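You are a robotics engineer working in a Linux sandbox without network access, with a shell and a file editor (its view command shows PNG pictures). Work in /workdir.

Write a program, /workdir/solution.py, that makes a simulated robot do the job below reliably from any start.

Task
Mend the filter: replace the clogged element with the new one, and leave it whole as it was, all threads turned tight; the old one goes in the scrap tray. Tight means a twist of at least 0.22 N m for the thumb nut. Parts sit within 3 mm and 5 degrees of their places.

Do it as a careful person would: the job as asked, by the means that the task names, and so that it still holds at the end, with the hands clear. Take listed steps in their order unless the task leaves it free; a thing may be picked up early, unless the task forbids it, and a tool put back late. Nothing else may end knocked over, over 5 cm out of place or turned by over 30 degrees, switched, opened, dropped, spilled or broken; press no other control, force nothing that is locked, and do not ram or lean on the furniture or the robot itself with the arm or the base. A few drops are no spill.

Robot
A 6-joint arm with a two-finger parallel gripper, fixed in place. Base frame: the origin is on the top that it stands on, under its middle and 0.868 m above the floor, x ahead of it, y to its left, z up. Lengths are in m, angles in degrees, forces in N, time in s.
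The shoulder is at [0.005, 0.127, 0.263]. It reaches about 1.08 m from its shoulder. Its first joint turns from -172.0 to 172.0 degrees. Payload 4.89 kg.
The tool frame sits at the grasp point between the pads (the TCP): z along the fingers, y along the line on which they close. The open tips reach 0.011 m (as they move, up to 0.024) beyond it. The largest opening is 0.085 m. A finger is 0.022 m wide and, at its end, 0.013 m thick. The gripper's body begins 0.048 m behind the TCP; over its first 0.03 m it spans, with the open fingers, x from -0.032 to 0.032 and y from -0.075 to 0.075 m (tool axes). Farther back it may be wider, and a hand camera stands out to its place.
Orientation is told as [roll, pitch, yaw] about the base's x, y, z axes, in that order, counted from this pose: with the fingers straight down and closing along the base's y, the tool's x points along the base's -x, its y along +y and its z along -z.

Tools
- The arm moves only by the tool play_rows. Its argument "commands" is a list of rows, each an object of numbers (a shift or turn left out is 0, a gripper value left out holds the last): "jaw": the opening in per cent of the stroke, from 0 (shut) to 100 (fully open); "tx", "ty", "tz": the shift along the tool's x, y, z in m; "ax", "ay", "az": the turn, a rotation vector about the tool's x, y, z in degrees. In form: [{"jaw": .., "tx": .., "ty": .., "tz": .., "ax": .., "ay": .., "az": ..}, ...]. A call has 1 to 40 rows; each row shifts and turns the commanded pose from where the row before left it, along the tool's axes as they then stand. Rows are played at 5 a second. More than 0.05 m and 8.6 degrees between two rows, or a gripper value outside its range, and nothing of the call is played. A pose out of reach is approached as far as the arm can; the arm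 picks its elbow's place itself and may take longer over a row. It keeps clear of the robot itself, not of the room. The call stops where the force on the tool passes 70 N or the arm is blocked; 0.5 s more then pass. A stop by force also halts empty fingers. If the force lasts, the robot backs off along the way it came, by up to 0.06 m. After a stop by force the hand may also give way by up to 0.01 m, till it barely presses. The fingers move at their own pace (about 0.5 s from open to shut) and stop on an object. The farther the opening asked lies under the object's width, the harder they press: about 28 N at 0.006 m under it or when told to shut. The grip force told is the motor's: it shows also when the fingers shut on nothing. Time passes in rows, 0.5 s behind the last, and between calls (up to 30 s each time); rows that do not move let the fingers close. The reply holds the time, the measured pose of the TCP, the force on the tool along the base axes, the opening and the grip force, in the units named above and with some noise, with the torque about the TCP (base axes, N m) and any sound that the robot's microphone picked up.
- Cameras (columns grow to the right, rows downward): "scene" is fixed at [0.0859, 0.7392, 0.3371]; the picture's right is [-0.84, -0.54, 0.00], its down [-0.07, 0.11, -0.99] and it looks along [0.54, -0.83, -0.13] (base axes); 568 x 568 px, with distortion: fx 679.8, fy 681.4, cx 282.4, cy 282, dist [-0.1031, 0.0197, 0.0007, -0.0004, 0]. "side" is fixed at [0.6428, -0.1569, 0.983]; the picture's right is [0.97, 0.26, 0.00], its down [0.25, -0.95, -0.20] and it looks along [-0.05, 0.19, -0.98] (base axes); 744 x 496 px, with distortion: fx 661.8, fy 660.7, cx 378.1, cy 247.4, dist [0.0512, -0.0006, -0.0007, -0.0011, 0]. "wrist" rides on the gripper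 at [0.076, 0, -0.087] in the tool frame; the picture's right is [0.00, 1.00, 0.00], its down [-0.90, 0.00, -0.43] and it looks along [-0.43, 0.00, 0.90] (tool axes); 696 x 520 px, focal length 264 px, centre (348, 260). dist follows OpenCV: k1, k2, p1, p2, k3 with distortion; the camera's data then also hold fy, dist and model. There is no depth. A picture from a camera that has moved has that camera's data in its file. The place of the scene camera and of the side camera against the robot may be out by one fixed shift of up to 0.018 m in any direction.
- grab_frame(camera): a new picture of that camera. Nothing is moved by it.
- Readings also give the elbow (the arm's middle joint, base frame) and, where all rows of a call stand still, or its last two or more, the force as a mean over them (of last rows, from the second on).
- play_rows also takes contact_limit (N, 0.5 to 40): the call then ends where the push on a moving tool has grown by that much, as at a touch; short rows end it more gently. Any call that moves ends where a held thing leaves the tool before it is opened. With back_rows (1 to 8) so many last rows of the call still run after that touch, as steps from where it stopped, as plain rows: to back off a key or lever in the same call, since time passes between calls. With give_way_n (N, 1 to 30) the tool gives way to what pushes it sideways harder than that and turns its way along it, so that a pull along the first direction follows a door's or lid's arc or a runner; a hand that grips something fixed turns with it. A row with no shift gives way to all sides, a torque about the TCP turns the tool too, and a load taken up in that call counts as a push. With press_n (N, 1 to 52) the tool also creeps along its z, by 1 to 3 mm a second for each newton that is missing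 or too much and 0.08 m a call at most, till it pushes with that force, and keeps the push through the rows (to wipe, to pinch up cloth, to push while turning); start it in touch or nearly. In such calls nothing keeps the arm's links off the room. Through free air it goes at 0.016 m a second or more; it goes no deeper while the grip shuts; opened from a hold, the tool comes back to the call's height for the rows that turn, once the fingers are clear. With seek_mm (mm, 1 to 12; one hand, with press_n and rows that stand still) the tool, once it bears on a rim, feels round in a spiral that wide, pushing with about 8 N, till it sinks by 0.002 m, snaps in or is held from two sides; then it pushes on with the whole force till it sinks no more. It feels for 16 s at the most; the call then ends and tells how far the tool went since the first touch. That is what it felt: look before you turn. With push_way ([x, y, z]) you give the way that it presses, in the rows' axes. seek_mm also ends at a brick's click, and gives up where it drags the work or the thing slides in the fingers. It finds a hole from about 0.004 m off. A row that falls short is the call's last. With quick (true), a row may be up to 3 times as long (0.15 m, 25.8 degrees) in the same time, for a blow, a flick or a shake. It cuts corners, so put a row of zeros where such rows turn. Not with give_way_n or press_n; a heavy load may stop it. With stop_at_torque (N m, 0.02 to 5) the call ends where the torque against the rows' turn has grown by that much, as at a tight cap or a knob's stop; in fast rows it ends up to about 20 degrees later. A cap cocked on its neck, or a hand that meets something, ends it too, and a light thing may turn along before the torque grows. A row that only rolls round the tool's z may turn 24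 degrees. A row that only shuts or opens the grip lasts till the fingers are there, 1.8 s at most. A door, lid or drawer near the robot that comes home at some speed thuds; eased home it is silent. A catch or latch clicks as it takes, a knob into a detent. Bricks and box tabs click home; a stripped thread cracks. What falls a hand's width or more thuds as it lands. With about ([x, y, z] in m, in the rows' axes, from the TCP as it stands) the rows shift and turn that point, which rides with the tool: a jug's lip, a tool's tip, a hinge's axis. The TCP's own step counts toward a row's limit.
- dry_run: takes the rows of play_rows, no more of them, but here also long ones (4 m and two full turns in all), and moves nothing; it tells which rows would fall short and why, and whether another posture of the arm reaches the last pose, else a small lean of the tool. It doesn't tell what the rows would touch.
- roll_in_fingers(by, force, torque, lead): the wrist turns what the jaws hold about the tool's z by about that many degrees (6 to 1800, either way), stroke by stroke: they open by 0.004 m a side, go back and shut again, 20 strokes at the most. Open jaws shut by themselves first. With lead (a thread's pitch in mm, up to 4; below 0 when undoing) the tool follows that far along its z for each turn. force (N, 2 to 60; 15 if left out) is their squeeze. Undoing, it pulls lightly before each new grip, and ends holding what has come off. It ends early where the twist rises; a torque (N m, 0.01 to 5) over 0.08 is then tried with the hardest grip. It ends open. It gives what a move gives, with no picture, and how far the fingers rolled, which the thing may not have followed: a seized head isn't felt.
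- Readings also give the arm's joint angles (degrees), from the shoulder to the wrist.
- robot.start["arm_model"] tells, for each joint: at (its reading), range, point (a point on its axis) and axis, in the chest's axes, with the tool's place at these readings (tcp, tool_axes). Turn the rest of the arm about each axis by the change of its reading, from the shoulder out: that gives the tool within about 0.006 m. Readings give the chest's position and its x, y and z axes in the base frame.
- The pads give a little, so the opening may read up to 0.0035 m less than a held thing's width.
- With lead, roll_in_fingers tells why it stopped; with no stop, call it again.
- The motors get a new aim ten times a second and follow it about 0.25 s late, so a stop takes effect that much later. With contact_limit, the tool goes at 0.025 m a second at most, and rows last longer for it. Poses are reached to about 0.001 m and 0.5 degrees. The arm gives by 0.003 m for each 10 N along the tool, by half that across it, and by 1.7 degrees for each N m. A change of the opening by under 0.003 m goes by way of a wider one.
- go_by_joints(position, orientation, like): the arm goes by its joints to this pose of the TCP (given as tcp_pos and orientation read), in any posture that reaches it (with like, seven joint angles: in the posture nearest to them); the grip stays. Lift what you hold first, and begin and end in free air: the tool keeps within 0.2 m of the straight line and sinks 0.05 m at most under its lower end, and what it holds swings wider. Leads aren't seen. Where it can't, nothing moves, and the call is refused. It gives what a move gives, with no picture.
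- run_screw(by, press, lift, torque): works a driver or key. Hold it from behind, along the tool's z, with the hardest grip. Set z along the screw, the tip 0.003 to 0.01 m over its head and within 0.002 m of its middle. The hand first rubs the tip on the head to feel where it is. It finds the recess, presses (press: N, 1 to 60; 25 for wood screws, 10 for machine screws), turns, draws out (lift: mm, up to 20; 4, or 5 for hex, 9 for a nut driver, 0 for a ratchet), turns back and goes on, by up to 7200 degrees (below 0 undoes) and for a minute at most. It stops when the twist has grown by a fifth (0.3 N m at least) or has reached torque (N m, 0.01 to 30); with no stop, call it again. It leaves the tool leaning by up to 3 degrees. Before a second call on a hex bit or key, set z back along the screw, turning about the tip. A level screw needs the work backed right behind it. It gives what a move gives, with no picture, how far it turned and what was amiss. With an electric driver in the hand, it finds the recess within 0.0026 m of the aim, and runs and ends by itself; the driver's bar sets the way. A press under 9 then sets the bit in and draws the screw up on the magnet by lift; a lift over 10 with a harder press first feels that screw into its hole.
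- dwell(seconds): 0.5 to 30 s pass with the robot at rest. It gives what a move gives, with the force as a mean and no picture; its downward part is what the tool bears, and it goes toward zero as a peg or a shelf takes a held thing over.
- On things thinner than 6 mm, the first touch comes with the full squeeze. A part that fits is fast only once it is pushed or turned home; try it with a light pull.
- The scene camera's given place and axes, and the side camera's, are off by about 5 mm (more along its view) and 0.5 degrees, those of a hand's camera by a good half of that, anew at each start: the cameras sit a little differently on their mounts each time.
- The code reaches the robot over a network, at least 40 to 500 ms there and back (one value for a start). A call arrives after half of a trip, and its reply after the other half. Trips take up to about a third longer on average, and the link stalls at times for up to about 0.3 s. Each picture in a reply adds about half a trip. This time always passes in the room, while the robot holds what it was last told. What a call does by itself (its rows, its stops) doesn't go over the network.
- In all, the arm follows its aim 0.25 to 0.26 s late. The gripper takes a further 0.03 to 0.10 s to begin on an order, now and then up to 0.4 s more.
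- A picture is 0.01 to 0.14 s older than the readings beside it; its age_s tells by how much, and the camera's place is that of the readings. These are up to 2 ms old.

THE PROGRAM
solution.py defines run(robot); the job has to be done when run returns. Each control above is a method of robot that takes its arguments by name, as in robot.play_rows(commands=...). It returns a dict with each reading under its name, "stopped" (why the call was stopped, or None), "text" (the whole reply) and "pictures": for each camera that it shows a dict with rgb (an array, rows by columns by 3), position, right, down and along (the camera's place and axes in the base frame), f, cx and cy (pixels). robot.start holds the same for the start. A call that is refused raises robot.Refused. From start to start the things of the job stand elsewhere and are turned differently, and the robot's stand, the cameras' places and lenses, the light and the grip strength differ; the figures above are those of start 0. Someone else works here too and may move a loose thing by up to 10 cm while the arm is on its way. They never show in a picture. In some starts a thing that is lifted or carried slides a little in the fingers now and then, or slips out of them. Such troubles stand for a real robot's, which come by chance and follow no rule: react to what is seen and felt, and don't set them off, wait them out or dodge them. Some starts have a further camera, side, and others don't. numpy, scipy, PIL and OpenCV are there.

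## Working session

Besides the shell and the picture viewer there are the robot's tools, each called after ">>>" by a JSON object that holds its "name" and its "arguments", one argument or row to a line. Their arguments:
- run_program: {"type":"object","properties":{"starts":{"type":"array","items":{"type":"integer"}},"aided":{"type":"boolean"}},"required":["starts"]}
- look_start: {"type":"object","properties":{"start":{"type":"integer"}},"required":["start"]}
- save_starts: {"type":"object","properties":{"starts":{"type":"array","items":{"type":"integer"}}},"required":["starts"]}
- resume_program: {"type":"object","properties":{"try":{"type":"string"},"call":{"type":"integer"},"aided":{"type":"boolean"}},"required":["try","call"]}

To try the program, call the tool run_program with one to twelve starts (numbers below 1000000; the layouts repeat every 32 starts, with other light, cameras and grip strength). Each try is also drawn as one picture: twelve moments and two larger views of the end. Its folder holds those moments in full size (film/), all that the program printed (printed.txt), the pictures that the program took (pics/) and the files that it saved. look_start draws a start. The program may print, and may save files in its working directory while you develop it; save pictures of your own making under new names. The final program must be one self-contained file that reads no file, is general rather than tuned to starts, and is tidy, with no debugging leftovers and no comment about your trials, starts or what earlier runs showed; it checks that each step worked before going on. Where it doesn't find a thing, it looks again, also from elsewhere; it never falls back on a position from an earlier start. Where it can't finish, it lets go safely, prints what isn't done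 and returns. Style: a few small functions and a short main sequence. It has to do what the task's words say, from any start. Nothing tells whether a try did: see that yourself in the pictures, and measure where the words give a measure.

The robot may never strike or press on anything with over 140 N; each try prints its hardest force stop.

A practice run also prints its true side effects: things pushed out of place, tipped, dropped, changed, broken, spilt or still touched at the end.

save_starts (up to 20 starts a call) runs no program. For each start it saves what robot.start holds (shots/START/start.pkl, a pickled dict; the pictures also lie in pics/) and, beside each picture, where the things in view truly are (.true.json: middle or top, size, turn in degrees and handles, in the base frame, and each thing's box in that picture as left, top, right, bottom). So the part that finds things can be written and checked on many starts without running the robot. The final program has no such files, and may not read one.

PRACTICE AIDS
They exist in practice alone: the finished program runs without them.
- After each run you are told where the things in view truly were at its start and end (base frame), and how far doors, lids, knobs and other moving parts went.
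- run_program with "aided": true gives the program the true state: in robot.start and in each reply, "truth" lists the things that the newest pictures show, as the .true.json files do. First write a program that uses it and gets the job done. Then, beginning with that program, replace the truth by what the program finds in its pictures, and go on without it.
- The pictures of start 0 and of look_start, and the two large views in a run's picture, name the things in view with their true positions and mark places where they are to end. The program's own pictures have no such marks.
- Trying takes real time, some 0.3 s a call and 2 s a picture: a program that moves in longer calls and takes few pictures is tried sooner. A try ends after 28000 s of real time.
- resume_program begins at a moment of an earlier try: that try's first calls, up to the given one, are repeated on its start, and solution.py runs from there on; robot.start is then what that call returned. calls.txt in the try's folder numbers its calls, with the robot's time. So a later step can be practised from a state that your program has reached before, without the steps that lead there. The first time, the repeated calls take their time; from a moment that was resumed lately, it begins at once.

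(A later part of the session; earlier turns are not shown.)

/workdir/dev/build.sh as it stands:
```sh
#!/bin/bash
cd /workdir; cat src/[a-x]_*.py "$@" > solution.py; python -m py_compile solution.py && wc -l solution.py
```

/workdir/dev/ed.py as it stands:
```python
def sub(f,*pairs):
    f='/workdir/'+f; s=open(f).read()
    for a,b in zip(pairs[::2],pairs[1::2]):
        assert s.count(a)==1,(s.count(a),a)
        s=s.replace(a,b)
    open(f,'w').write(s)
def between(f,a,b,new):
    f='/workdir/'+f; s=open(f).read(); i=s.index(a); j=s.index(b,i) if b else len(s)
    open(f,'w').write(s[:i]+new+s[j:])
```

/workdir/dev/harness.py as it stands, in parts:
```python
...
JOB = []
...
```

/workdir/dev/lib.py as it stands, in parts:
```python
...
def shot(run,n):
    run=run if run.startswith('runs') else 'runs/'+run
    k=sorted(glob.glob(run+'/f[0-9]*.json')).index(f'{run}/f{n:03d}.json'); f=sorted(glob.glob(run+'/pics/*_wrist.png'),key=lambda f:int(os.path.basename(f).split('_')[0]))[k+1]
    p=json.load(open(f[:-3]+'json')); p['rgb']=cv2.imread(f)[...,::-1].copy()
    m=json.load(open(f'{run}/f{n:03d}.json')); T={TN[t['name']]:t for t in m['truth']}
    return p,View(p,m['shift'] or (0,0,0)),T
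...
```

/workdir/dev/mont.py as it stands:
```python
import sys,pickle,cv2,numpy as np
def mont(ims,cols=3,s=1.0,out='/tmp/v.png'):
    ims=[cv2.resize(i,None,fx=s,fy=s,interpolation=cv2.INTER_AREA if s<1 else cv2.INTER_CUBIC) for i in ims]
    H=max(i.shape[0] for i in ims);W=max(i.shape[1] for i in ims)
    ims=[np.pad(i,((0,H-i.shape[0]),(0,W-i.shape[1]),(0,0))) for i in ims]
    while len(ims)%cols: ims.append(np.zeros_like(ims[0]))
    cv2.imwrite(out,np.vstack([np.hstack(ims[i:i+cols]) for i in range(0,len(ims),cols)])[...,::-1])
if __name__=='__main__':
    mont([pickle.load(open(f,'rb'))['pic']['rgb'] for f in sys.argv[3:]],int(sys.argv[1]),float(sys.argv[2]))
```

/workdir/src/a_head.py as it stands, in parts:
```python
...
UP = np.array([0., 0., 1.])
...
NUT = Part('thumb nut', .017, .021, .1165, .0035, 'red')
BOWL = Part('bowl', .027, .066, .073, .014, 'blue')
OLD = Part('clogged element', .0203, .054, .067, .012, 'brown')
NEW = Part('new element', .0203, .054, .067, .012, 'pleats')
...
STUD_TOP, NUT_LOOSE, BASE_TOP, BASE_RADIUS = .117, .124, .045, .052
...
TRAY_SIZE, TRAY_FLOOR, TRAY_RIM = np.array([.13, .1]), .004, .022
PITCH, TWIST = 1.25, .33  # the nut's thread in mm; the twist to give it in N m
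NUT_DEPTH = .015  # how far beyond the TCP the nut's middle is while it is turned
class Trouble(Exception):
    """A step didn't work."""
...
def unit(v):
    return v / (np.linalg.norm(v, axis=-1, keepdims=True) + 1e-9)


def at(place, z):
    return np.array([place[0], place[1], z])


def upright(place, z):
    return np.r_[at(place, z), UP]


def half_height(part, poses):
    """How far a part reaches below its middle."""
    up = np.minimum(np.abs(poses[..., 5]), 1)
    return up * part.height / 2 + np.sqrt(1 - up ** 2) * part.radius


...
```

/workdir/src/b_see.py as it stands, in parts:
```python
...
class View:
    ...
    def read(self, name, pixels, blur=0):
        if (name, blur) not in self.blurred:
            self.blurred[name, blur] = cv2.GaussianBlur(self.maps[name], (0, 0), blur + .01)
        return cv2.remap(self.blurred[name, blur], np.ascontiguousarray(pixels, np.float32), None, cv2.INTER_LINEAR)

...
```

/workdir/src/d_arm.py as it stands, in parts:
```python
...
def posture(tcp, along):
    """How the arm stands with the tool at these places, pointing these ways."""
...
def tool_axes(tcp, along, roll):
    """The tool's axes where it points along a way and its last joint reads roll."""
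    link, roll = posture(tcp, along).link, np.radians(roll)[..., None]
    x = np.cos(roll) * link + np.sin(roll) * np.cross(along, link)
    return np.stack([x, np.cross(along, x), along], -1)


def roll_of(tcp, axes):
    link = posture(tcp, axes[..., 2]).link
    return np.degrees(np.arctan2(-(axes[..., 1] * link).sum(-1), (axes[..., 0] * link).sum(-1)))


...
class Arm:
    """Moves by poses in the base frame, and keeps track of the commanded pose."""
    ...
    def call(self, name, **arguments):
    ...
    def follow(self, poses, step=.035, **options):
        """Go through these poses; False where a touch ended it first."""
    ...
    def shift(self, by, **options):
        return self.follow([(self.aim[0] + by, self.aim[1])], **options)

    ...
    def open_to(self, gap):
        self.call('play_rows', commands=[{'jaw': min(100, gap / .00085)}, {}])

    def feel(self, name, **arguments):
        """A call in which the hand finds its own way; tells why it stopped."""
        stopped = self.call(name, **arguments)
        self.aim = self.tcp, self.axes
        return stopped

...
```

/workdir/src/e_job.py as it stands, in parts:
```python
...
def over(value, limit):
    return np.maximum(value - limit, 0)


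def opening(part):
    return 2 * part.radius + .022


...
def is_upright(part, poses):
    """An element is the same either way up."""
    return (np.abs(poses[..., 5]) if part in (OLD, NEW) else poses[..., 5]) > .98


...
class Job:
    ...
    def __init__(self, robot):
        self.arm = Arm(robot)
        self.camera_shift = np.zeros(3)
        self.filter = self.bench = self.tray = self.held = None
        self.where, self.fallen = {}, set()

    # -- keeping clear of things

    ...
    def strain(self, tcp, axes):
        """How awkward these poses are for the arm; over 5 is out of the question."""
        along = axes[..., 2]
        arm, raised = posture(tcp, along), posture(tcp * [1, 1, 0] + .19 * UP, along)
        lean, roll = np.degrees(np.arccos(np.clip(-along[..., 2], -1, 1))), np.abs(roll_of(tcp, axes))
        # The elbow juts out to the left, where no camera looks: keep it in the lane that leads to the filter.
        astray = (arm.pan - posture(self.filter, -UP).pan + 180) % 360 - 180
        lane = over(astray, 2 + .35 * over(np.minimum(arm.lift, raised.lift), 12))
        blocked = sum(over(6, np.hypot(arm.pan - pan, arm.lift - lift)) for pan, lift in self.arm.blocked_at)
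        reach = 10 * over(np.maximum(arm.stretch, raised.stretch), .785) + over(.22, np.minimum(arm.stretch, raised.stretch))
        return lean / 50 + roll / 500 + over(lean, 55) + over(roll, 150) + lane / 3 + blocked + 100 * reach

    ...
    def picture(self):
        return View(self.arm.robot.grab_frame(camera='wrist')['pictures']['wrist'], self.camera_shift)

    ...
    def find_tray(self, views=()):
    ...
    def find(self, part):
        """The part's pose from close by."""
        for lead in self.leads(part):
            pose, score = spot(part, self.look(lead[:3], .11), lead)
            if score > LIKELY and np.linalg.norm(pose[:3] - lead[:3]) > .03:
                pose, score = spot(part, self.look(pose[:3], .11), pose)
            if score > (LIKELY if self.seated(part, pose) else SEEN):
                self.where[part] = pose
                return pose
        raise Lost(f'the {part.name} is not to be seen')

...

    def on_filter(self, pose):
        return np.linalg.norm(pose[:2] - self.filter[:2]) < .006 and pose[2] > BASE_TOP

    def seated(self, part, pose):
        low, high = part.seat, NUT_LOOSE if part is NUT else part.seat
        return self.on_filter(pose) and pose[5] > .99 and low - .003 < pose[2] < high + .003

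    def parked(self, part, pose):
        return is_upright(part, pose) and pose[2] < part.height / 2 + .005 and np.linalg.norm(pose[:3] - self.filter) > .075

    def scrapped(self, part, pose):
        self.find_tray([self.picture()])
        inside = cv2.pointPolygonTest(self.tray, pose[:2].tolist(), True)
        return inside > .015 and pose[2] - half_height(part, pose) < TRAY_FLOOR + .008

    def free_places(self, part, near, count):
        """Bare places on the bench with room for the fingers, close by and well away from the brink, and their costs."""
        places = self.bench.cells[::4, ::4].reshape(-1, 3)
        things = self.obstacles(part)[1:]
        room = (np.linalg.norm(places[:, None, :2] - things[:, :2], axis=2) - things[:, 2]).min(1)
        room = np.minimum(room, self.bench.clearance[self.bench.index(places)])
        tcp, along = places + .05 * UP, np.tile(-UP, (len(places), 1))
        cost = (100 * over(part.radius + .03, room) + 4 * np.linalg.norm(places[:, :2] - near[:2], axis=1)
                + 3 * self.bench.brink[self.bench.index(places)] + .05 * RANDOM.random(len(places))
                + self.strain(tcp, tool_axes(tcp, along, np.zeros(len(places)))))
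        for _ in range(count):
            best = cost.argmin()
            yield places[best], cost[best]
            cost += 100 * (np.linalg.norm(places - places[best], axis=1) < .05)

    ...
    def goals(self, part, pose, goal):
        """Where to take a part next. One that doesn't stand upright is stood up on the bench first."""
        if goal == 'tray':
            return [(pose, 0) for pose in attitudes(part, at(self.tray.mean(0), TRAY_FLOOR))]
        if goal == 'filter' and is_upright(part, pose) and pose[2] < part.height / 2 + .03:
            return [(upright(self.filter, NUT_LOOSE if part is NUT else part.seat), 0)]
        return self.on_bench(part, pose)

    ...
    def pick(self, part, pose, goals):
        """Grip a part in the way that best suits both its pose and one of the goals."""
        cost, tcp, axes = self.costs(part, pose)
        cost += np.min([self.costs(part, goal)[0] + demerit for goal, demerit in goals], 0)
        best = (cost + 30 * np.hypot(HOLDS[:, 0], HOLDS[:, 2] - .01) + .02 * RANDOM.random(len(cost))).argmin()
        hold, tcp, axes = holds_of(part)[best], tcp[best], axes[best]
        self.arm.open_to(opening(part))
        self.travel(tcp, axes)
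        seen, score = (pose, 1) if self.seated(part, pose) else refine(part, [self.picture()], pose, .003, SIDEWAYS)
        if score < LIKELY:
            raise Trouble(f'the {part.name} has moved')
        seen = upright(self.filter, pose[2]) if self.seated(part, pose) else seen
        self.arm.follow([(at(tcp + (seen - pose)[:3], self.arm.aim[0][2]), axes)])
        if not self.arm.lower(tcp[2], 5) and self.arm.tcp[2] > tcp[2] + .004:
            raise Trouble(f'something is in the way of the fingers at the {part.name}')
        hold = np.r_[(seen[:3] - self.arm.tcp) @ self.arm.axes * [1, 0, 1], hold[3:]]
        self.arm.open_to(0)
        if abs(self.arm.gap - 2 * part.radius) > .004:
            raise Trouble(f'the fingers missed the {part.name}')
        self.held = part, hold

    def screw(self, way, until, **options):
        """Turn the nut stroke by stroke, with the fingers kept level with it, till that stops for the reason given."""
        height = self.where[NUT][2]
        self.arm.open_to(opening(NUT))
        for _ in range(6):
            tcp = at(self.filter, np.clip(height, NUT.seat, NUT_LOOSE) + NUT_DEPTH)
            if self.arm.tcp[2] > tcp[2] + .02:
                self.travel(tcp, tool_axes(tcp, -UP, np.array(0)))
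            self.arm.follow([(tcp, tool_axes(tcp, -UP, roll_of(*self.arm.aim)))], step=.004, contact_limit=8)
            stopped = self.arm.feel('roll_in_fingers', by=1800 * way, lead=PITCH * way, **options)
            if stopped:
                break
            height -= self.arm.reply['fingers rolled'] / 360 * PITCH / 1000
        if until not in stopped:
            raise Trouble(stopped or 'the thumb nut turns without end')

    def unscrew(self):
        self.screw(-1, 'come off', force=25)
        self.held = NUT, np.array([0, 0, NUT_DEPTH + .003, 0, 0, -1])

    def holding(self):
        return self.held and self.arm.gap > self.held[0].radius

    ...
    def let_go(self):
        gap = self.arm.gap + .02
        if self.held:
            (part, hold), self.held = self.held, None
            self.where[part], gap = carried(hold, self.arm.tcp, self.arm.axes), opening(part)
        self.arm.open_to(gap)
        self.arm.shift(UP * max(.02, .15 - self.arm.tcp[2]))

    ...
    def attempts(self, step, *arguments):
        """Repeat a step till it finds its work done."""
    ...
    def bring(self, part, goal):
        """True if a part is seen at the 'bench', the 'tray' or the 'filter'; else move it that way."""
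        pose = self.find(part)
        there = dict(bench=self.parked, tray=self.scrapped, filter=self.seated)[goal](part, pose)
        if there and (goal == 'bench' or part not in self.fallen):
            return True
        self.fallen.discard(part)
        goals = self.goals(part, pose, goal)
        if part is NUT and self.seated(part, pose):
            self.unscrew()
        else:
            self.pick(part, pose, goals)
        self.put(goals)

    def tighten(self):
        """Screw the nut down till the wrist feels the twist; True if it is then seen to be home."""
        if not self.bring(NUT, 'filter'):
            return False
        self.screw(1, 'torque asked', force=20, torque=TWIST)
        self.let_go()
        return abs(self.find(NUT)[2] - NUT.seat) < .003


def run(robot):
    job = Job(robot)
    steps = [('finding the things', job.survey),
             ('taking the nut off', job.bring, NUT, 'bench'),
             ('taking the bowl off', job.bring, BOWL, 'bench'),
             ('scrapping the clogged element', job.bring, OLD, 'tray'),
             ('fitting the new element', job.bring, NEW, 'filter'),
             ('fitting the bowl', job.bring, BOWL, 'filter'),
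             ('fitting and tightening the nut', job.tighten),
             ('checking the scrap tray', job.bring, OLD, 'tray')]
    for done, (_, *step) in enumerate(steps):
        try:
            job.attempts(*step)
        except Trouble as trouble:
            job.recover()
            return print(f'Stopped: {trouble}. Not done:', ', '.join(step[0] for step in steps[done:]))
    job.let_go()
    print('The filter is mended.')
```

```bash
cd /workdir; awk '/^ (5[5-9]|6[0-9]|37[0-9]|38[0-2]) /' runs/019_start66/log.txt | cut -c1-260; for r in 015_start41 015_start47 015_start53 018_start64; do grep -h ' roll ' runs/$r/log.txt | sed -E 's/.*by.: ([-0-9]+).* t [0-9.]+ \[[^,]*, [^,]*, ([0-9.]+)\].*\] +([-0-9.]+) ?(.*)/\1 z \2 rolled \3 \4/' | cut -c1-100; echo; done
```

```text
 55 play  24 t 122.7 [0.6339, -0.0005, 0.2236] [-0.2, -0.3, 70.3] F [0.2, 0.4, 0.2] -0.02 gap 0.085 j [-13.6, 16.8, -83.8]   
 57 play  2 t 128.5 [0.6339, -0.0005, 0.2236] [-0.2, -0.1, 70.0] F [0.7, 0.3, -0.1] 0.0 gap 0.056 j [-13.6, 16.8, -83.6]   
 58 play  13 t 131.8 [0.6516, 0.036, 0.1601] [-0.1, -0.2, -10.3] F [0.1, 0.3, 0.5] -0.01 gap 0.056 j [-9.5, 24.1, 0.6]   
 59 play {'contact_limit': 8} 8 t 134.0 [0.6507, 0.0358, 0.1307] [0.0, -0.3, -9.9] F [0.0, 0.8, -0.5] -0.01 gap 0.056 j [-9.6, 26.6, 0.4]   
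 60 roll {'by': -1800, 'lead': -1.25, 'force': 25} 0 t 198.2 [0.6502, 0.0348, 0.1363] [-0.2, -0.5, 139.6] F [0.4, 0.6, 0.6] -0.03 gap 0.05 j [-9.9, 26.2, -149.5]  -870.0 
 61 play {'contact_limit': 8} 1 t 199.0 [0.65, 0.0361, 0.1312] [0.2, -0.2, 140.1] F [1.2, 0.4, -0.2] 0.03 gap 0.05 j [-9.5, 26.7, -149.7]   
 62 roll {'by': -1800, 'lead': -1.25, 'force': 25} 0 t 271.3 [0.6484, 0.0346, 0.1373] [0.2, 0.0, 139.9] F [-1.1, -0.1, -0.3] 0.03 gap 0.049 j [-9.6, 26.2, -149.5]  -900.0 
 63 play {'contact_limit': 8} 1 t 272.2 [0.651, 0.0374, 0.1342] [0.2, 0.0, 139.9] F [0.0, -0.3, -0.7] 0.01 gap 0.049 j [-9.3, 26.5, -149.3]   
 64 roll {'by': -1800, 'lead': -1.25, 'force': 25} 0 t 315.6 [0.649, 0.0353, 0.1429] [0.1, -0.2, 140.1] F [-0.7, 0.6, 0.3] -0.01 gap 0.0327 j [-9.6, 25.7, -149.7]  -540.0 it has come off its thread and is still held
 65 play  22 t 320.7 [0.5467, -0.0044, 0.0479] [-0.1, 0.1, -14.8] F [1.0, 0.6, 0.2] 0.01 gap 0.0332 j [-16.4, 27.1, -1.6]   
 67 play  1 t 322.2 [0.5493, -0.0041, 0.0573] [-0.3, -0.3, -14.8] F [-0.4, 0.0, 24.5] 0.01 gap 0.0001 j [-16.2, 25.9, -1.2]   
 68 play {'contact_limit': 4} 1 t 323.0 [0.5489, -0.0044, 0.0573] [-0.3, -0.5, -15.0] F [-0.2, -0.4, 21.9] -0.02 gap 0.0001 j [-16.2, 25.9, -1.3]   
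 69 play  2 t 325.2 [0.5486, -0.0033, 0.059] [-0.3, -0.3, -15.0] F [-0.1, 0.2, -0.1] 0.01 gap 0.0563 j [-16.3, 25.8, -1.3]   
 371 play  2 t 1047.8 [0.6366, 0.0002, 0.2319] [0.3, 0.0, 70.2] F [0.2, 0.1, 0.4] -0.01 gap 0.0561 j [-13.5, 16.8, -83.7]   
 372 play  13 t 1051.0 [0.651, 0.0384, 0.1646] [-0.2, 0.2, -9.7] F [0.4, -0.7, -0.5] -0.01 gap 0.0561 j [-9.5, 23.8, 0.3]   
 373 play {'contact_limit': 8} 8 t 1053.3 [0.6502, 0.0359, 0.1358] [-0.1, 0.1, -9.5] F [0.1, 0.1, -0.2] 0.03 gap 0.0561 j [-9.6, 26.4, 0.0]   
 374 roll {'by': 1800, 'lead': 1.25, 'force': 20, 'torque': 0.33} 0 t 1113.2 [0.6501, 0.0354, 0.1319] [0.6, -0.1, -159.8] F [0.2, -0.3, 0.2] 0.01 gap 0.0499 j [-9.5, 26.6, 150.3]  1050.0 
 375 play {'contact_limit': 8} 1 t 1114.0 [0.6482, 0.0359, 0.1334] [-0.1, 0.2, -159.8] F [0.0, 1.3, 0.6] 0.0 gap 0.0499 j [-9.8, 26.4, 150.1]   
 376 roll {'by': 1800, 'lead': 1.25, 'force': 20, 'torque': 0.33} 0 t 1173.2 [0.6511, 0.0363, 0.1324] [0.8, -0.1, -160.0] F [0.5, -0.5, -1.0] 0.02 gap 0.0485 j [-9.4, 26.7, 150.6]  900.0 
 377 play {'contact_limit': 8} 1 t 1174.0 [0.6504, 0.0364, 0.1319] [-0.1, 0.2, -160.0] F [0.1, 0.0, 0.4] 0.01 gap 0.0485 j [-9.7, 26.5, 150.3]   
 378 roll {'by': 1800, 'lead': 1.25, 'force': 20, 'torque': 0.33} 0 t 1207.2 [0.6499, 0.0349, 0.132] [0.2, -0.5, 19.3] F [0.0, 0.4, -0.3] -0.01 gap 0.049 j [-9.9, 26.4, -29.2]  234.0 the twist at the wrist rose to the torque asked for
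 379 play  2 t 1208.4 [0.6499, 0.0349, 0.1319] [0.2, -0.5, 19.3] F [-0.2, -0.6, -0.6] -0.02 gap 0.0691 j [-9.9, 26.5, -29.2]   
 380 play  1 t 1209.3 [0.6497, 0.0338, 0.1528] [0.2, -0.5, 19.3] F [-0.4, 0.4, -0.1] 0.0 gap 0.0691 j [-9.9, 24.5, -29.2]   
 381 play  2 t 1210.5 [0.6496, 0.0338, 0.1528] [0.2, -0.5, 19.3] F [0.4, 0.2, 0.8] -0.01 gap 0.0852 j [-9.9, 24.5, -29.2]   
 382 play  9 t 1212.9 [0.6361, -0.0021, 0.2323] [0.0, -0.4, 70.6] F [0.2, -0.6, 0.2] 0.02 gap 0.0852 j [-13.8, 16.5, -84.4]   
-1800 z 0.138 rolled -880.0 
-1800 z 0.1437 rolled -900.0 
-1800 z 0.1522 rolled -540.0 it has come off its thread and is still held
1800 z 0.1391 rolled 1050.0 
1800 z 0.1399 rolled 1080.0 
1800 z 0.1395 rolled 31.0 the twist at the wrist rose to the torque asked for

-1800 z 0.1365 rolled -880.0 
-1800 z 0.1417 rolled -900.0 
-1800 z 0.1512 rolled -540.0 it has come off its thread and is still held
1800 z 0.1432 rolled 1050.0 
1800 z 0.1419 rolled 900.0 
1800 z 0.1425 rolled 208.0 the twist at the wrist rose to the torque asked for

-1800 z 0.1367 rolled -880.0 
-1800 z 0.1425 rolled -900.0 
-1800 z 0.1549 rolled -900.0 it has come off its thread and is still held
1800 z 0.1383 rolled 1050.0 
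1800 z 0.1383 rolled 900.0 
1800 z 0.1393 rolled 208.0 the twist at the wrist rose to the torque asked for

grep: runs/018_start64/log.txt: No such file or directory
```

```bash
cd /workdir; cat > /tmp/a.py <<'E'
exec(open('/workdir/dev/lib.py').read())
p,v,T=shot('019_start66',66)
print(T[NUT])
cv2.imwrite('/tmp/v.png',cv2.resize(p['rgb'][200:520,180:520,::-1],None,fx=2,fy=2))
E
python /tmp/a.py
```

```text
{'name': 'thumb nut', 'centre': [0.547, -0.003, 0.017], 'size': [0.035, 0.033, 0.021], 'yaw': -105.0, 'tilt': 90, 'foot_top_z': [-0.006, 0.041]}
```

View /tmp/v.png

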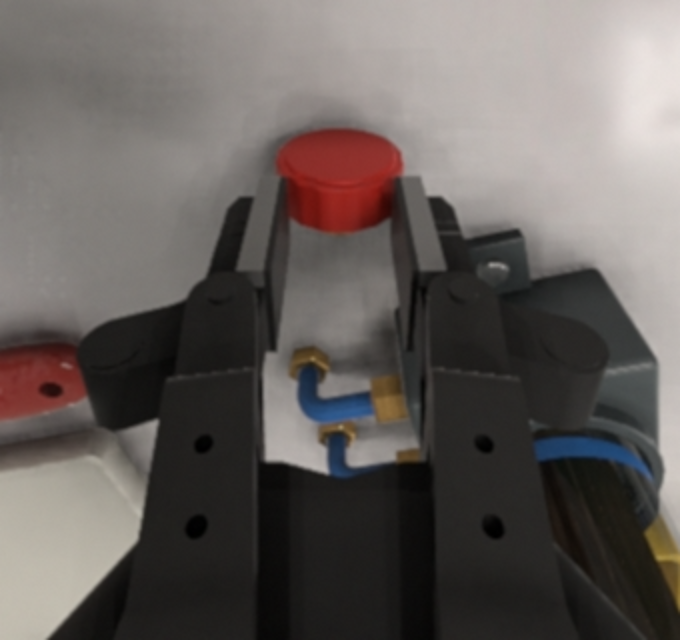

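```bash
cd /workdir; grep -n 'blocked' -B3 runs/019_start77/log.txt | cut -c1-200 | head -60; ls runs/019_start77 runs/019_start77/film
```

```text
190- 179 dwel {'seconds': 2} 0 t 645.8 [0.4893, 0.0472, 0.1578] [1.5, 45.8, -12.9] F [0.5, -0.6, 0.2] 0.01 gap 0.0635 j [-12.6, 28.3, 0.2]   
191- 180 play  2 t 647.3 [0.4893, 0.0472, 0.1578] [1.5, 45.8, -12.9] F [0.6, 0.3, 0.5] 0.02 gap 0.0852 j [-12.6, 28.3, 0.2]   
192- 181 play  13 t 650.8 [0.4837, 0.0893, 0.2378] [-4.6, 2.3, -93.3] F [0.6, 0.0, 0.2] 0.0 gap 0.0852 j [-7.3, -0.9, 85.9]   
193: 183 play  24 t 658.8 [0.4599, 0.0214, 0.2362] [0.7, -0.5, 59.5] F [0.7, 0.2, 0.5] 0.01 gap 0.0852 j [-16.8, -7.5, -76.3]   stopped in row 24: the arm was blocked (upper arm on something outside);
194- 184 play  23 t 664.3 [0.4829, 0.0867, 0.2359] [-4.2, 2.3, -93.1] F [0.4, 0.9, -1.3] -0.02 gap 0.0852 j [-7.5, -1.3, 85.4]   
195:TROUBLE in bring stopped in row 24: the arm was blocked (upper arm on something outside); the commanded pose is now t
--
197- 186 play  1 t 666.7 [0.4813, 0.0884, 0.2573] [-4.1, 2.3, -93.0] F [-0.7, 0.4, 0.1] -0.04 gap 0.0852 j [-7.5, -3.0, 85.4]   
198- 187 dwel {'seconds': 2} 0 t 669.5 [0.4813, 0.0883, 0.2569] [-4.1, 2.3, -93.0] F [-0.9, -0.1, -0.2] 0.05 gap 0.0852 j [-7.5, -3.0, 85.4]   
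199- 188 play  2 t 670.8 [0.4819, 0.0868, 0.2567] [-4.7, 2.3, -93.0] F [0.7, 0.4, -0.7] -0.01 gap 0.0852 j [-7.5, -2.6, 85.4]   
200: 190 play  24 t 676.5 [0.4613, 0.0412, 0.2444] [3.5, 0.7, -0.1] F [-0.3, 0.0, 0.3] -0.03 gap 0.0852 j [-15.4, -7.6, -15.3]   stopped in row 17: the arm was blocked (upper arm on something outside)
201- 191 play  15 t 680.4 [0.4833, 0.088, 0.2551] [-4.5, 2.4, -93.7] F [-0.2, 0.4, 0.7] 0.02 gap 0.0852 j [-7.5, -2.6, 86.0]   
202:TROUBLE in bring stopped in row 17: the arm was blocked (upper arm on something outside); the commanded pose is now t
--
204- 193 play  1 t 682.9 [0.4827, 0.0874, 0.2755] [-4.4, 2.4, -93.7] F [0.1, 0.6, 0.1] 0.02 gap 0.0852 j [-7.8, -4.1, 85.7]   
205- 194 dwel {'seconds': 2} 0 t 685.7 [0.4828, 0.0875, 0.2754] [-4.4, 2.4, -93.7] F [0.4, 0.2, -0.8] 0.0 gap 0.0852 j [-7.7, -4.0, 85.8]   
206- 195 play  3 t 687.2 [0.4816, 0.0858, 0.2578] [-4.4, 2.4, -93.2] F [0.0, 0.6, -0.4] 0.0 gap 0.0852 j [-7.9, -3.1, 85.2]   
207: 197 play  24 t 693.1 [0.4645, 0.0435, 0.2443] [3.8, 0.7, -4.3] F [-0.6, 0.0, -0.6] -0.01 gap 0.0852 j [-15.4, -7.3, -11.1]   stopped in row 17: the arm was blocked (upper arm on something outside
208- 198 play  14 t 696.9 [0.4835, 0.0866, 0.259] [-4.1, 2.4, -93.4] F [0.7, -0.4, -0.2] -0.01 gap 0.0852 j [-7.7, -2.9, 85.4]   
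209:TROUBLE in bring stopped in row 17: the arm was blocked (upper arm on something outside); the commanded pose is now t
--
211- 200 play  1 t 699.2 [0.4815, 0.0873, 0.2761] [-4.1, 2.4, -93.3] F [-0.4, -0.2, -0.6] 0.04 gap 0.0852 j [-7.6, -4.2, 85.5]   
212- 201 dwel {'seconds': 2} 0 t 702.1 [0.4817, 0.0872, 0.2759] [-4.1, 2.4, -93.3] F [-0.3, 0.2, -0.1] 0.02 gap 0.0852 j [-7.6, -4.2, 85.4]   
213- 202 play  3 t 703.6 [0.4826, 0.0874, 0.2554] [-4.9, 2.1, -93.3] F [0.5, -1.3, 0.3] -0.01 gap 0.0852 j [-7.4, -2.5, 85.6]   
214: 204 play  24 t 709.9 [0.4608, 0.0407, 0.2416] [3.6, 0.5, -0.1] F [-0.5, -0.3, 0.6] 0.02 gap 0.0852 j [-15.7, -7.7, -15.6]   stopped in row 17: the arm was blocked (upper arm on something outside)
215- 205 play  15 t 713.8 [0.4819, 0.088, 0.2563] [-4.5, 2.1, -93.2] F [0.7, -0.1, -0.3] 0.0 gap 0.0852 j [-7.5, -2.8, 85.6]   
216:TROUBLE in bring stopped in row 17: the arm was blocked (upper arm on something outside); the commanded pose is now t
--
218- 207 play  1 t 716.3 [0.4837, 0.0873, 0.277] [-4.4, 2.1, -93.1] F [-0.3, -0.4, 0.1] -0.04 gap 0.0852 j [-7.4, -3.9, 85.6]   
219- 208 dwel {'seconds': 2} 0 t 719.1 [0.4836, 0.0873, 0.2772] [-4.5, 2.1, -93.2] F [-0.1, 0.7, -0.3] -0.02 gap 0.0852 j [-7.4, -3.9, 85.6]   
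220- 209 play  3 t 720.6 [0.4824, 0.0854, 0.2584] [-4.5, 2.3, -93.3] F [-0.8, 0.7, -0.4] 0.0 gap 0.0852 j [-7.6, -2.8, 85.4]   
221: 211 play  24 t 726.9 [0.4618, 0.0415, 0.2431] [4.4, 0.2, 2.0] F [0.1, -0.7, -0.1] 0.02 gap 0.0852 j [-16.1, -7.7, -18.2]   stopped in row 17: the arm was blocked (upper arm on something outside);
222- 212 play  15 t 730.8 [0.482, 0.0861, 0.2565] [-4.3, 2.1, -93.4] F [-0.2, -0.1, 0.1] 0.0 gap 0.0852 j [-7.6, -2.9, 85.6]   
223:TROUBLE in bring stopped in row 17: the arm was blocked (upper arm on something outside); the commanded pose is now t
--
225- 214 play  1 t 733.2 [0.4832, 0.0847, 0.2761] [-4.3, 2.1, -93.2] F [-0.9, -0.3, 0.8] -0.02 gap 0.0852 j [-7.8, -4.2, 85.4]   
226- 215 dwel {'seconds': 2} 0 t 736.1 [0.4834, 0.0848, 0.276] [-4.3, 2.1, -93.2] F [1.1, -0.4, 0.1] 0.01 gap 0.0852 j [-7.8, -4.1, 85.4]   
227- 216 play  3 t 737.6 [0.4821, 0.0869, 0.2586] [-4.5, 2.1, -93.0] F [0.2, -0.4, 0.5] -0.01 gap 0.0852 j [-7.5, -2.8, 85.2]   
228: 218 play  24 t 743.7 [0.463, 0.0399, 0.2451] [4.0, 0.7, 0.4] F [-0.1, -0.4, 0.0] -0.02 gap 0.0852 j [-15.9, -7.4, -16.4]   stopped in row 18: the arm was blocked (upper arm on something outside);
229- 219 play  15 t 747.5 [0.4831, 0.0868, 0.2566] [-4.5, 2.2, -93.5] F [-0.2, 0.0, 0.6] 0.0 gap 0.0852 j [-7.6, -2.6, 85.8]   
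230:TROUBLE in bring stopped in row 18: the arm was blocked (upper arm on something outside); the commanded pose is now t
--
232- 221 play  1 t 750.0 [0.4844, 0.0873, 0.2751] [-4.3, 2.2, -93.5] F [0.2, -0.1, 0.1] 0.0 gap 0.0852 j [-7.4, -4.0, 85.9]   
233- 222 dwel {'seconds': 2} 0 t 752.9 [0.4846, 0.0872, 0.275] [-4.5, 2.2, -93.5] F [-0.8, 0.5, 0.3] 0.01 gap 0.0852 j [-7.5, -4.0, 85.9]   
234- 223 play  3 t 754.4 [0.4819, 0.0886, 0.2583] [-4.4, 2.2, -92.9] F [-0.1, -0.1, 0.7] 0.02 gap 0.0852 j [-7.5, -2.9, 85.3]   
235: 225 play  24 t 760.5 [0.4617, 0.0404, 0.2419] [4.0, 0.1, 2.4] F [1.4, 0.8, -0.1] 0.01 gap 0.0852 j [-15.9, -7.7, -18.4]   stopped in row 17: the arm was blocked (upper arm on something outside); 
236- 226 play  15 t 764.9 [0.4826, 0.0879, 0.256] [-4.3, 2.4, -93.0] F [-1.1, -0.1, -0.6] 0.01 gap 0.0852 j [-7.5, -2.7, 85.3]   
237:TROUBLE in bring stopped in row 17: the arm was blocked (upper arm on something outside); the commanded pose is now t
--
239- 228 play  1 t 767.3 [0.4826, 0.0893, 0.2775] [-4.3, 2.4, -92.9] F [-0.2, 0.7, 0.5] -0.02 gap 0.0852 j [-7.3, -4.2, 85.5]   
240- 229 dwel {'seconds': 2} 0 t 770.3 [0.4828, 0.0892, 0.2774] [-4.3, 2.4, -92.9] F [0.7, -0.1, 0.2] 0.01 gap 0.0852 j [-7.3, -4.1, 85.5]   
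241- 230 play  3 t 771.7 [0.4823, 0.087, 0.2589] [-4.4, 2.3, -92.9] F [-0.4, 0.5, 0.5] -0.01 gap 0.0852 j [-7.7, -3.0, 85.1]   
242: 232 play  24 t 777.6 [0.4604, 0.0421, 0.2431] [3.9, 0.7, 0.4] F [0.1, -0.7, -0.4] -0.02 gap 0.0852 j [-15.6, -7.6, -16.1]   stopped in row 17: the arm was blocked (upper arm on something outside)
243- 233 play  15 t 781.5 [0.4835, 0.0871, 0.2566] [-4.4, 2.3, -93.0] F [-0.4, 0.7, 0.2] -0.02 gap 0.0852 j [-7.6, -2.8, 85.3]   
244:TROUBLE in bring stopped in row 17: the arm was blocked (upper arm on something outside); the commanded pose is now t
--
246- 235 play  1 t 783.9 [0.4821, 0.0879, 0.2758] [-4.4, 2.3, -92.9] F [0.6, 0.5, 0.1] 0.04 gap 0.0852 j [-7.6, -4.1, 85.2]   
247- 236 dwel {'seconds': 2} 0 t 786.8 [0.4823, 0.0879, 0.2757] [-4.4, 2.3, -92.9] F [0.9, 0.2, -1.1] 0.0 gap 0.0852 j [-7.6, -4.1, 85.2]   
248- 237 play  3 t 788.3 [0.4834, 0.087, 0.257] [-4.4, 2.3, -92.9] F [0.0, 0.6, -0.4] 0.0 gap 0.0852 j [-7.8, -2.8, 85.0]   
249: 239 play  24 t 794.9 [0.4616, 0.0439, 0.2423] [4.0, 0.5, -2.4] F [-0.8, 0.3, -0.4] 0.01 gap 0.0852 j [-15.6, -7.8, -13.3]   stopped in row 17: the arm was blocked (upper arm on something outside)
runs/019_start77:
calls.txt
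f003.json
f006.json
f008.json
f010.json
f012.json
f014.json
f016.json
f018.json
f020.json
f035.json
f037.json
f039.json
f041.json
f044.json
f049.json
f056.json
f058.json
f060.json
f062.json
f078.json
f080.json
f082.json
f084.json
f087.json
f092.json
f094.json
f096.json
f098.json
f101.json
f106.json
f113.json
f115.json
f117.json
f119.json
f120.json
f136.json
f138.json
f140.json
f142.json
f143.json
f146.json
f151.json
f158.json
f160.json
f161.json
f163.json
f165.json
f168.json
f182.json
f189.json
f196.json
f203.json
f210.json
f217.json
f224.json
f231.json
f238.json
film
film.png
log.txt
pics
printed.txt
solution.py

runs/019_start77/film:
00_0s.png
01_21s.png
02_45s.png
03_64s.png
04_251s.png
05_302s.png
06_359s.png
07_428s.png
08_509s.png
09_602s.png
10_710s.png
11_808s.png
```

View /workdir/runs/019_start77/film.png

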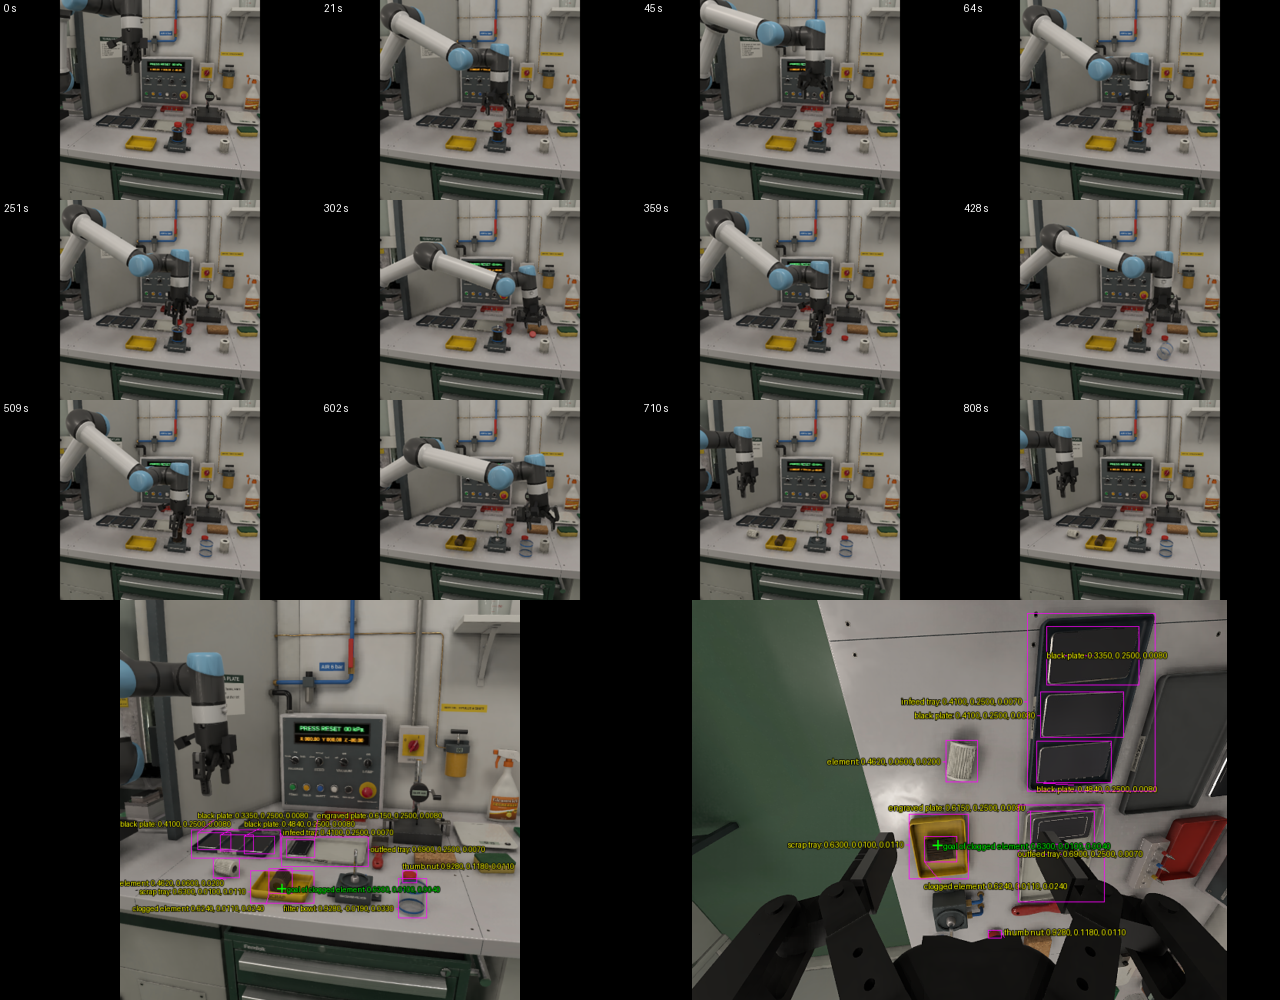

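```bash
cd /workdir; cat runs/019_start77/printed.txt | tail -5 | cut -c1-300; grep -h 'blocked' runs/*/log.txt runs/*/printed.txt 2>/dev/null| grep -o 'j \[[^]]*\].*outside' | sed 's/stopped.*(//' | awk '{print $2,$3,$5,$6}' | sort | uniq -c | head -50
```

```text
Trying again: stopped in row 18: the arm was blocked (upper arm on something outside); the commanded pose is now the measured one
Trying again: stopped in row 17: the arm was blocked (upper arm on something outside); the commanded pose is now the measured one
Trying again: stopped in row 17: the arm was blocked (upper arm on something outside); the commanded pose is now the measured one
Trying again: stopped in row 17: the arm was blocked (upper arm on something outside); the commanded pose is now the measured one
Stopped: too many attempts. Not done: fitting the new element, fitting the bowl, fitting and tightening the nut, checking the scrap tray
      1 [-0.3, 62.8, forearm on
      1 [-0.4, 62.6, forearm on
      1 [-10.0, -9.0, upper arm
      1 [-10.2, -9.1, upper arm
      1 [-10.3, -8.8, upper arm
      1 [-15.3, -7.4, upper arm
      1 [-15.4, -7.3, upper arm
      1 [-15.4, -7.6, upper arm
      2 [-15.5, -7.6, upper arm
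      1 [-15.6, -7.6, upper arm
      1 [-15.6, -7.8, upper arm
      1 [-15.7, -7.7, upper arm
      1 [-15.9, -7.4, upper arm
      1 [-15.9, -7.7, upper arm
      1 [-16.1, -7.7, upper arm
      1 [-16.8, -7.5, upper arm
      1 [-2.4, 27.7, upper arm
      1 [-2.6, 26.5, upper arm
      1 [-3.9, 11.5, upper arm
      1 [-9.4, -9.1, upper arm
      1 [-9.6, -9.1, upper arm
      2 [-9.7, -9.0, upper arm
      1 [0.4, 27.8, upper arm
      1 [0.8, 28.4, upper arm
      1 [1.6, 32.8, upper arm
      1 [10.2, 41.5, upper arm
      1 [2.9, 33.8, upper arm
      1 [4.4, 33.3, upper arm
      1 [4.8, 33.8, upper arm
      1 [5.0, 34.1, upper arm
      1 [5.0, 36.4, upper arm
      1 [5.5, 34.8, upper arm
      1 [5.7, 34.9, upper arm
      1 [6.1, 35.4, upper arm
      1 [6.3, 35.7, upper arm
      1 [7.5, 39.0, upper arm
```

```bash
cd /workdir; cat > /tmp/e.py <<'E'
import sys; sys.path.insert(0,'dev')
from ed import *
f='src/e_job.py'
sub(f,"""        self.where, self.fallen = {}, set()
""","""        self.where, self.fallen = {}, set()
        self.seats = {part: part.seat for part in (NUT, BOWL, OLD, NEW)}  # the nut's follows its turns
""",
"""        astray = (arm.pan - posture(self.filter, -UP).pan + 180) % 360 - 180
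        lane = over(astray, 2 + .35 * over(np.minimum(arm.lift, raised.lift), 12))
        blocked = sum(over(6, np.hypot(arm.pan - pan, arm.lift - lift)) for pan, lift in self.arm.blocked_at)
""","""        home, lift = posture(at(self.filter, .15), -UP), np.minimum(arm.lift, raised.lift)
        lane = over((arm.pan - home.pan + 180) % 360 - 180, 2 + .35 * over(lift, 12)) + over(-lift, 1)
        joints = np.stack([arm.pan, arm.lift], -1)
        blocked = sum(over((joints - met) @ unit(np.subtract(met, home[:2])), -3) for met in self.arm.blocked_at)
""",
"""                self.where[part] = pose
                return pose
""","""                self.where[part] = self.resting(part, pose)
                return self.where[part]
""")
between(f,"    def on_filter(self","    def free_places(",'''    def on_filter(self, pose):
        return np.linalg.norm(pose[:2] - self.filter[:2]) < .008 and pose[2] > BASE_TOP

    def in_tray(self, pose, margin=0):
        return cv2.pointPolygonTest(self.tray, pose[:2].tolist(), True) > margin

    def seated(self, part, pose):
        return self.on_filter(pose) and pose[5] > .99 and abs(pose[2] - self.seats[part]) < .009

    def parked(self, part, pose):
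        return is_upright(part, pose) and pose[2] < part.height / 2 + .005 and np.linalg.norm(pose[:3] - self.filter) > .075

    def scrapped(self, part, pose):
        self.find_tray([self.picture()])
        return self.in_tray(pose, .015) and pose[2] - half_height(part, pose) < TRAY_FLOOR + .008

    def resting(self, part, pose):
        """Heights are known better than they are seen: take that of what the part stands or lies on."""
        if self.seated(part, pose):
            return upright(self.filter, self.seats[part])
        height = TRAY_FLOOR * self.in_tray(pose) + half_height(part, pose)
        leaning = .01 < abs(pose[5]) < .99
        return pose if leaning or pose[2] > height + .007 else np.r_[at(pose, height), pose[3:]]

''')
sub(f,"return [(upright(self.filter, NUT_LOOSE if part is NUT else part.seat), 0)]","return [(upright(self.filter, self.seats[part]), 0)]",
"""        seen = upright(self.filter, pose[2]) if self.seated(part, pose) else seen
""","")
between(f,"    def screw(self","    def holding(",'''    def screw(self, way, until, **options):
        """Turn the nut stroke by stroke, with the fingers kept level with it, till that stops for the reason given."""
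        self.arm.open_to(opening(NUT))
        for _ in range(6):
            tcp = at(self.filter, self.seats[NUT] + NUT_DEPTH)
            if np.linalg.norm(self.arm.tcp - tcp) > .015:
                self.travel(tcp, tool_axes(tcp, -UP, np.array(0)))
            self.arm.follow([(tcp, tool_axes(tcp, -UP, roll_of(*self.arm.aim)))], step=.004, contact_limit=8)
            stopped = self.arm.feel('roll_in_fingers', by=1800 * way, lead=PITCH * way, **options)
            travel = self.arm.reply['fingers rolled'] / 360 * PITCH / 1000
            self.seats[NUT] = np.clip(self.seats[NUT] - travel, NUT.seat, NUT_LOOSE)
            if stopped:
                break
        if until not in stopped:
            raise Trouble(stopped or 'the thumb nut turns without end')

    def unscrew(self):
        self.screw(-1, 'come off', force=25)
        self.seats[NUT] = NUT_LOOSE
        self.held = NUT, np.array([0, 0, NUT_DEPTH + .003, 0, 0, -1])

''')
sub(f,"        if part is NUT and self.seated(part, pose):\n            self.unscrew()","        if part is NUT and self.on_filter(pose) and (self.seated(part, pose) or self.seats[NUT] < NUT_LOOSE):\n            self.unscrew()")
between(f,"    def tighten(self","\n\ndef run(",'''    def tighten(self):
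        """Screw the nut down till the wrist feels the twist; True if it went all the way and is seen there."""
        if not self.bring(NUT, 'filter'):
            return False
        self.screw(1, 'torque asked', force=20, torque=TWIST)
        self.let_go()
        if self.seats[NUT] < NUT.seat + .002:
            return self.seated(NUT, self.find(NUT))
        print('The nut is tight too soon: seating the parts anew.')
        for move in (NUT, 'bench'), (BOWL, 'bench'), (NEW, 'bench'), (NEW, 'filter'), (BOWL, 'filter'):
            self.attempts(self.bring, *move)
''')
E
python /tmp/e.py && dev/build.sh dev/harness.py; grep -h "fingers rolled\|rolled" runs/015_start41/calls.txt | head -3 | cut -c1-300
```

```text
888 solution.py
```

```bash
cd /workdir; sed -i "s/self.arm.reply\['fingers rolled'\]/self.arm.reply.get('fingers rolled', 0)/" src/e_job.py; cat > dev/torq.py <<'E'


# ======== dev: measure the undoing torque at the end
_run2 = run
def run(robot):
    _run2(robot)
    job = JOB[0]; arm = job.arm
    tcp = at(job.filter, NUT.seat + NUT_DEPTH)
    arm.open_to(opening(NUT)); job.travel(tcp, tool_axes(tcp, -UP, np.array(0)))
    arm.follow([(tcp, tool_axes(tcp, -UP, np.array(0)))], step=.004, contact_limit=8)
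    arm.open_to(0); out = []
    for i in range(16):
        arm.call('play_rows', commands=[{'az': -1. if i < 10 else -4.}, {}, {}, {}])
        out.append((arm.reply['orientation'][2], arm.reply['ft_torque'][2]))
    print('UNDO', out)
    arm.open_to(.06); arm.aim = arm.tcp, arm.axes; arm.shift(.05 * UP)
E
dev/build.sh dev/harness.py dev/torq.py
```

```text
904 solution.py
```

>>> {"name": "run_program", "arguments": {
  "starts": [98,109],
  "aided": true
}}

```text
start 98: the program ran to its end; ended at 807 s after 207 calls; force stops 0; side effects: none; picture: runs/020_start98/film.png
truly, at the start (base frame, m): element middle [0.437, 0.003, 0.027], turned -120.0 degrees; filter bowl middle [0.65, 0.035, 0.073], turned -180.0 degrees; thumb nut middle [0.65, 0.035, 0.116], turned -180.0 degrees; clogged element middle [0.65, 0.035, 0.067], turned -180.0 degrees; scrap tray top [0.82, 0.04, 0.004], turned -180.0 degrees; sanding block middle [0.45, -0.18, 0.015], turned -176.0 degrees; sponge middle [0.29, -0.18, 0.016]; chip brush middle [0.605, -0.225, 0.008], turned -90.0 degrees; gauge lift lever middle [0.442, -0.371, 0.148], turned to -0.0 degrees (shut 0.0, open 50.0)
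truly, at the end (base frame, m): element middle [0.65, 0.035, 0.067], turned -134.0 degrees; filter bowl middle [0.651, 0.035, 0.073], turned 180.0 degrees; thumb nut middle [0.65, 0.035, 0.117], turned 160.0 degrees; clogged element middle [0.817, 0.042, 0.031], turned -165.0 degrees; scrap tray top [0.82, 0.04, 0.004], turned -180.0 degrees; scrap tray middle [0.82, 0.04, 0.011], turned -180.0 degrees; outfeed tray middle [0.76, -0.2, 0.007], turned 180.0 degrees; chip brush middle [0.605, -0.225, 0.008], turned -90.0 degrees; sanding block middle [0.45, -0.18, 0.015], turned -176.0 degrees; engraved plate middle [0.835, -0.2, 0.008], turned -179.0 degrees; top tool cabinet drawer middle [0.665, 0.009, -0.169], slid to 0.0 (shut 0.0, open 0.375); black plate middle [0.966, -0.2, 0.008], turned -179.0 degrees; sponge middle [0.29, -0.18, 0.016]
truly, parts that move: gauge lift lever turns from 0 (shut) to 50 (open) degrees: -0 at the start, -0 to -0 on the way, -0 at the end; top tool cabinet drawer slides from 0 (shut) to 375 (open) mm: 0 at the start, 0 to 0 on the way, 0 at the end; second tool cabinet drawer slides from 0 (shut) to 375 (open) mm: 0 at the start, 0 to 0 on the way, 0 at the end; gauge plunger slides from 0 (shut) to 26 (open) mm: -0 at the start, -0 to -0 on the way, -0 at the end; third tool cabinet drawer slides from 0 (shut) to 375 (open) mm: 0 at the start, 0 to 0 on the way, 0 at the end; bench scale tare button slides from 0 (shut) to 2 (open) mm: -0 at the start, -0 to -0 on the way, -0 at the end
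The filter is mended.
UNDO [(-9.4, -0.37), (-8.3, -0.26), (-7.1, -0.18), (-6.4, -0.22), (-5.2, -0.12), (-4.0, -0.42), (-3.2, -0.05), (-2.3, -0.25), (-1.3, -0.31), (-0.1, -0.32), (4.1, -0.14), (8.1, -0.12), (12.0, -0.16), (16.3, -0.01), (20.1, 0.01), (24.2, -0.01)]

start 109: the program ran to its end; ended at 785 s after 206 calls; force stops 0; side effects: none; picture: runs/020_start109/film.png
truly, at the start (base frame, m): element middle [1.011, 0.025, 0.027], turned -153.0 degrees; filter bowl middle [0.8, 0.015, 0.073], turned 0.0 degrees; thumb nut middle [0.8, 0.015, 0.116], turned 0.0 degrees; clogged element middle [0.8, 0.015, 0.067], turned 0.0 degrees; scrap tray top [0.63, 0.01, 0.004], turned 0.0 degrees; black plate middle [0.41, 0.25, 0.008], turned -2.0 degrees; infeed tray middle [0.41, 0.25, 0.007], turned 0.0 degrees; black plate middle [0.484, 0.25, 0.008], turned 0.0 degrees; black plate middle [0.335, 0.25, 0.008], turned 1.0 degrees; buffer tray middle [0.48, 0.44, 0.007], turned 0.0 degrees; engraved plate middle [0.615, 0.25, 0.008], turned 1.0 degrees
truly, at the end (base frame, m): element middle [0.8, 0.015, 0.067], turned -168.0 degrees; filter bowl middle [0.8, 0.016, 0.073], turned 0.0 degrees; thumb nut middle [0.8, 0.015, 0.117], turned -25.0 degrees; clogged element middle [0.633, 0.011, 0.031], turned 0.0 degrees; scrap tray top [0.63, 0.01, 0.004], turned 0.0 degrees; scrap tray middle [0.63, 0.01, 0.011], turned 0.0 degrees; outfeed tray middle [0.69, 0.25, 0.007], turned 0.0 degrees; chip brush middle [0.845, 0.275, 0.008], turned 90.0 degrees; sanding block middle [1.0, 0.23, 0.015], turned 4.0 degrees; engraved plate middle [0.615, 0.25, 0.008], turned 1.0 degrees; top tool cabinet drawer middle [0.785, 0.041, -0.169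], slid to 0.0 (shut 0.0, open 0.375); black plate middle [0.484, 0.25, 0.008], turned 0.0 degrees
truly, parts that move: top tool cabinet drawer slides from 0 (shut) to 375 (open) mm: 0 at the start, 0 to 0 on the way, 0 at the end; second tool cabinet drawer slides from 0 (shut) to 375 (open) mm: 0 at the start, 0 to 0 on the way, 0 at the end; gauge lift lever turns from 0 (shut) to 50 (open) degrees: -0 at the start, -0 to -0 on the way, -0 at the end; gauge plunger slides from 0 (shut) to 26 (open) mm: -0 at the start, -0 to -0 on the way, -0 at the end; third tool cabinet drawer slides from 0 (shut) to 375 (open) mm: 0 at the start, 0 to 0 on the way, 0 at the end; bench scale tare button slides from 0 (shut) to 2 (open) mm: -0 at the start, -0 to -0 on the way, -0 at the end
Trying again: the thumb nut has moved
The filter is mended.
UNDO [(-9.0, -0.31), (-7.6, -0.29), (-6.9, -0.2), (-5.6, -0.16), (-5.0, -0.32), (-3.5, -0.32), (-2.7, -0.08), (-1.7, -0.2), (-0.8, -0.21), (0.3, -0.24), (4.4, -0.13), (8.5, 0.01), (12.3, -0.07), (16.8, -0.09), (20.5, -0.03), (24.8, 0.03)]
```

```bash
cd /workdir; grep -n 'roll' runs/020_start98/calls.txt | cut -c1-150; cat > dev/torq2.py <<'E'


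def run(robot):
    arm = Arm(robot)
    for t in (.33, .33, .4, .5, .6, .8, 1.):
        s = arm.feel('roll_in_fingers', by=90, lead=PITCH, force=20, torque=t)
        print(t, arm.reply.get('fingers rolled'), s[:40], arm.reply.get('heard'), arm.reply['orientation'][2])
    arm.open_to(.06); arm.shift(.05 * UP)
E
dev/build.sh dev/torq2.py
```

```text
24:24 126.0 s roll_in_fingers
26:26 199.4 s roll_in_fingers
28:28 244.2 s roll_in_fingers
151:151 600.4 s roll_in_fingers
153:153 661.0 s roll_in_fingers
155:155 694.4 s roll_in_fingers
835 solution.py
```

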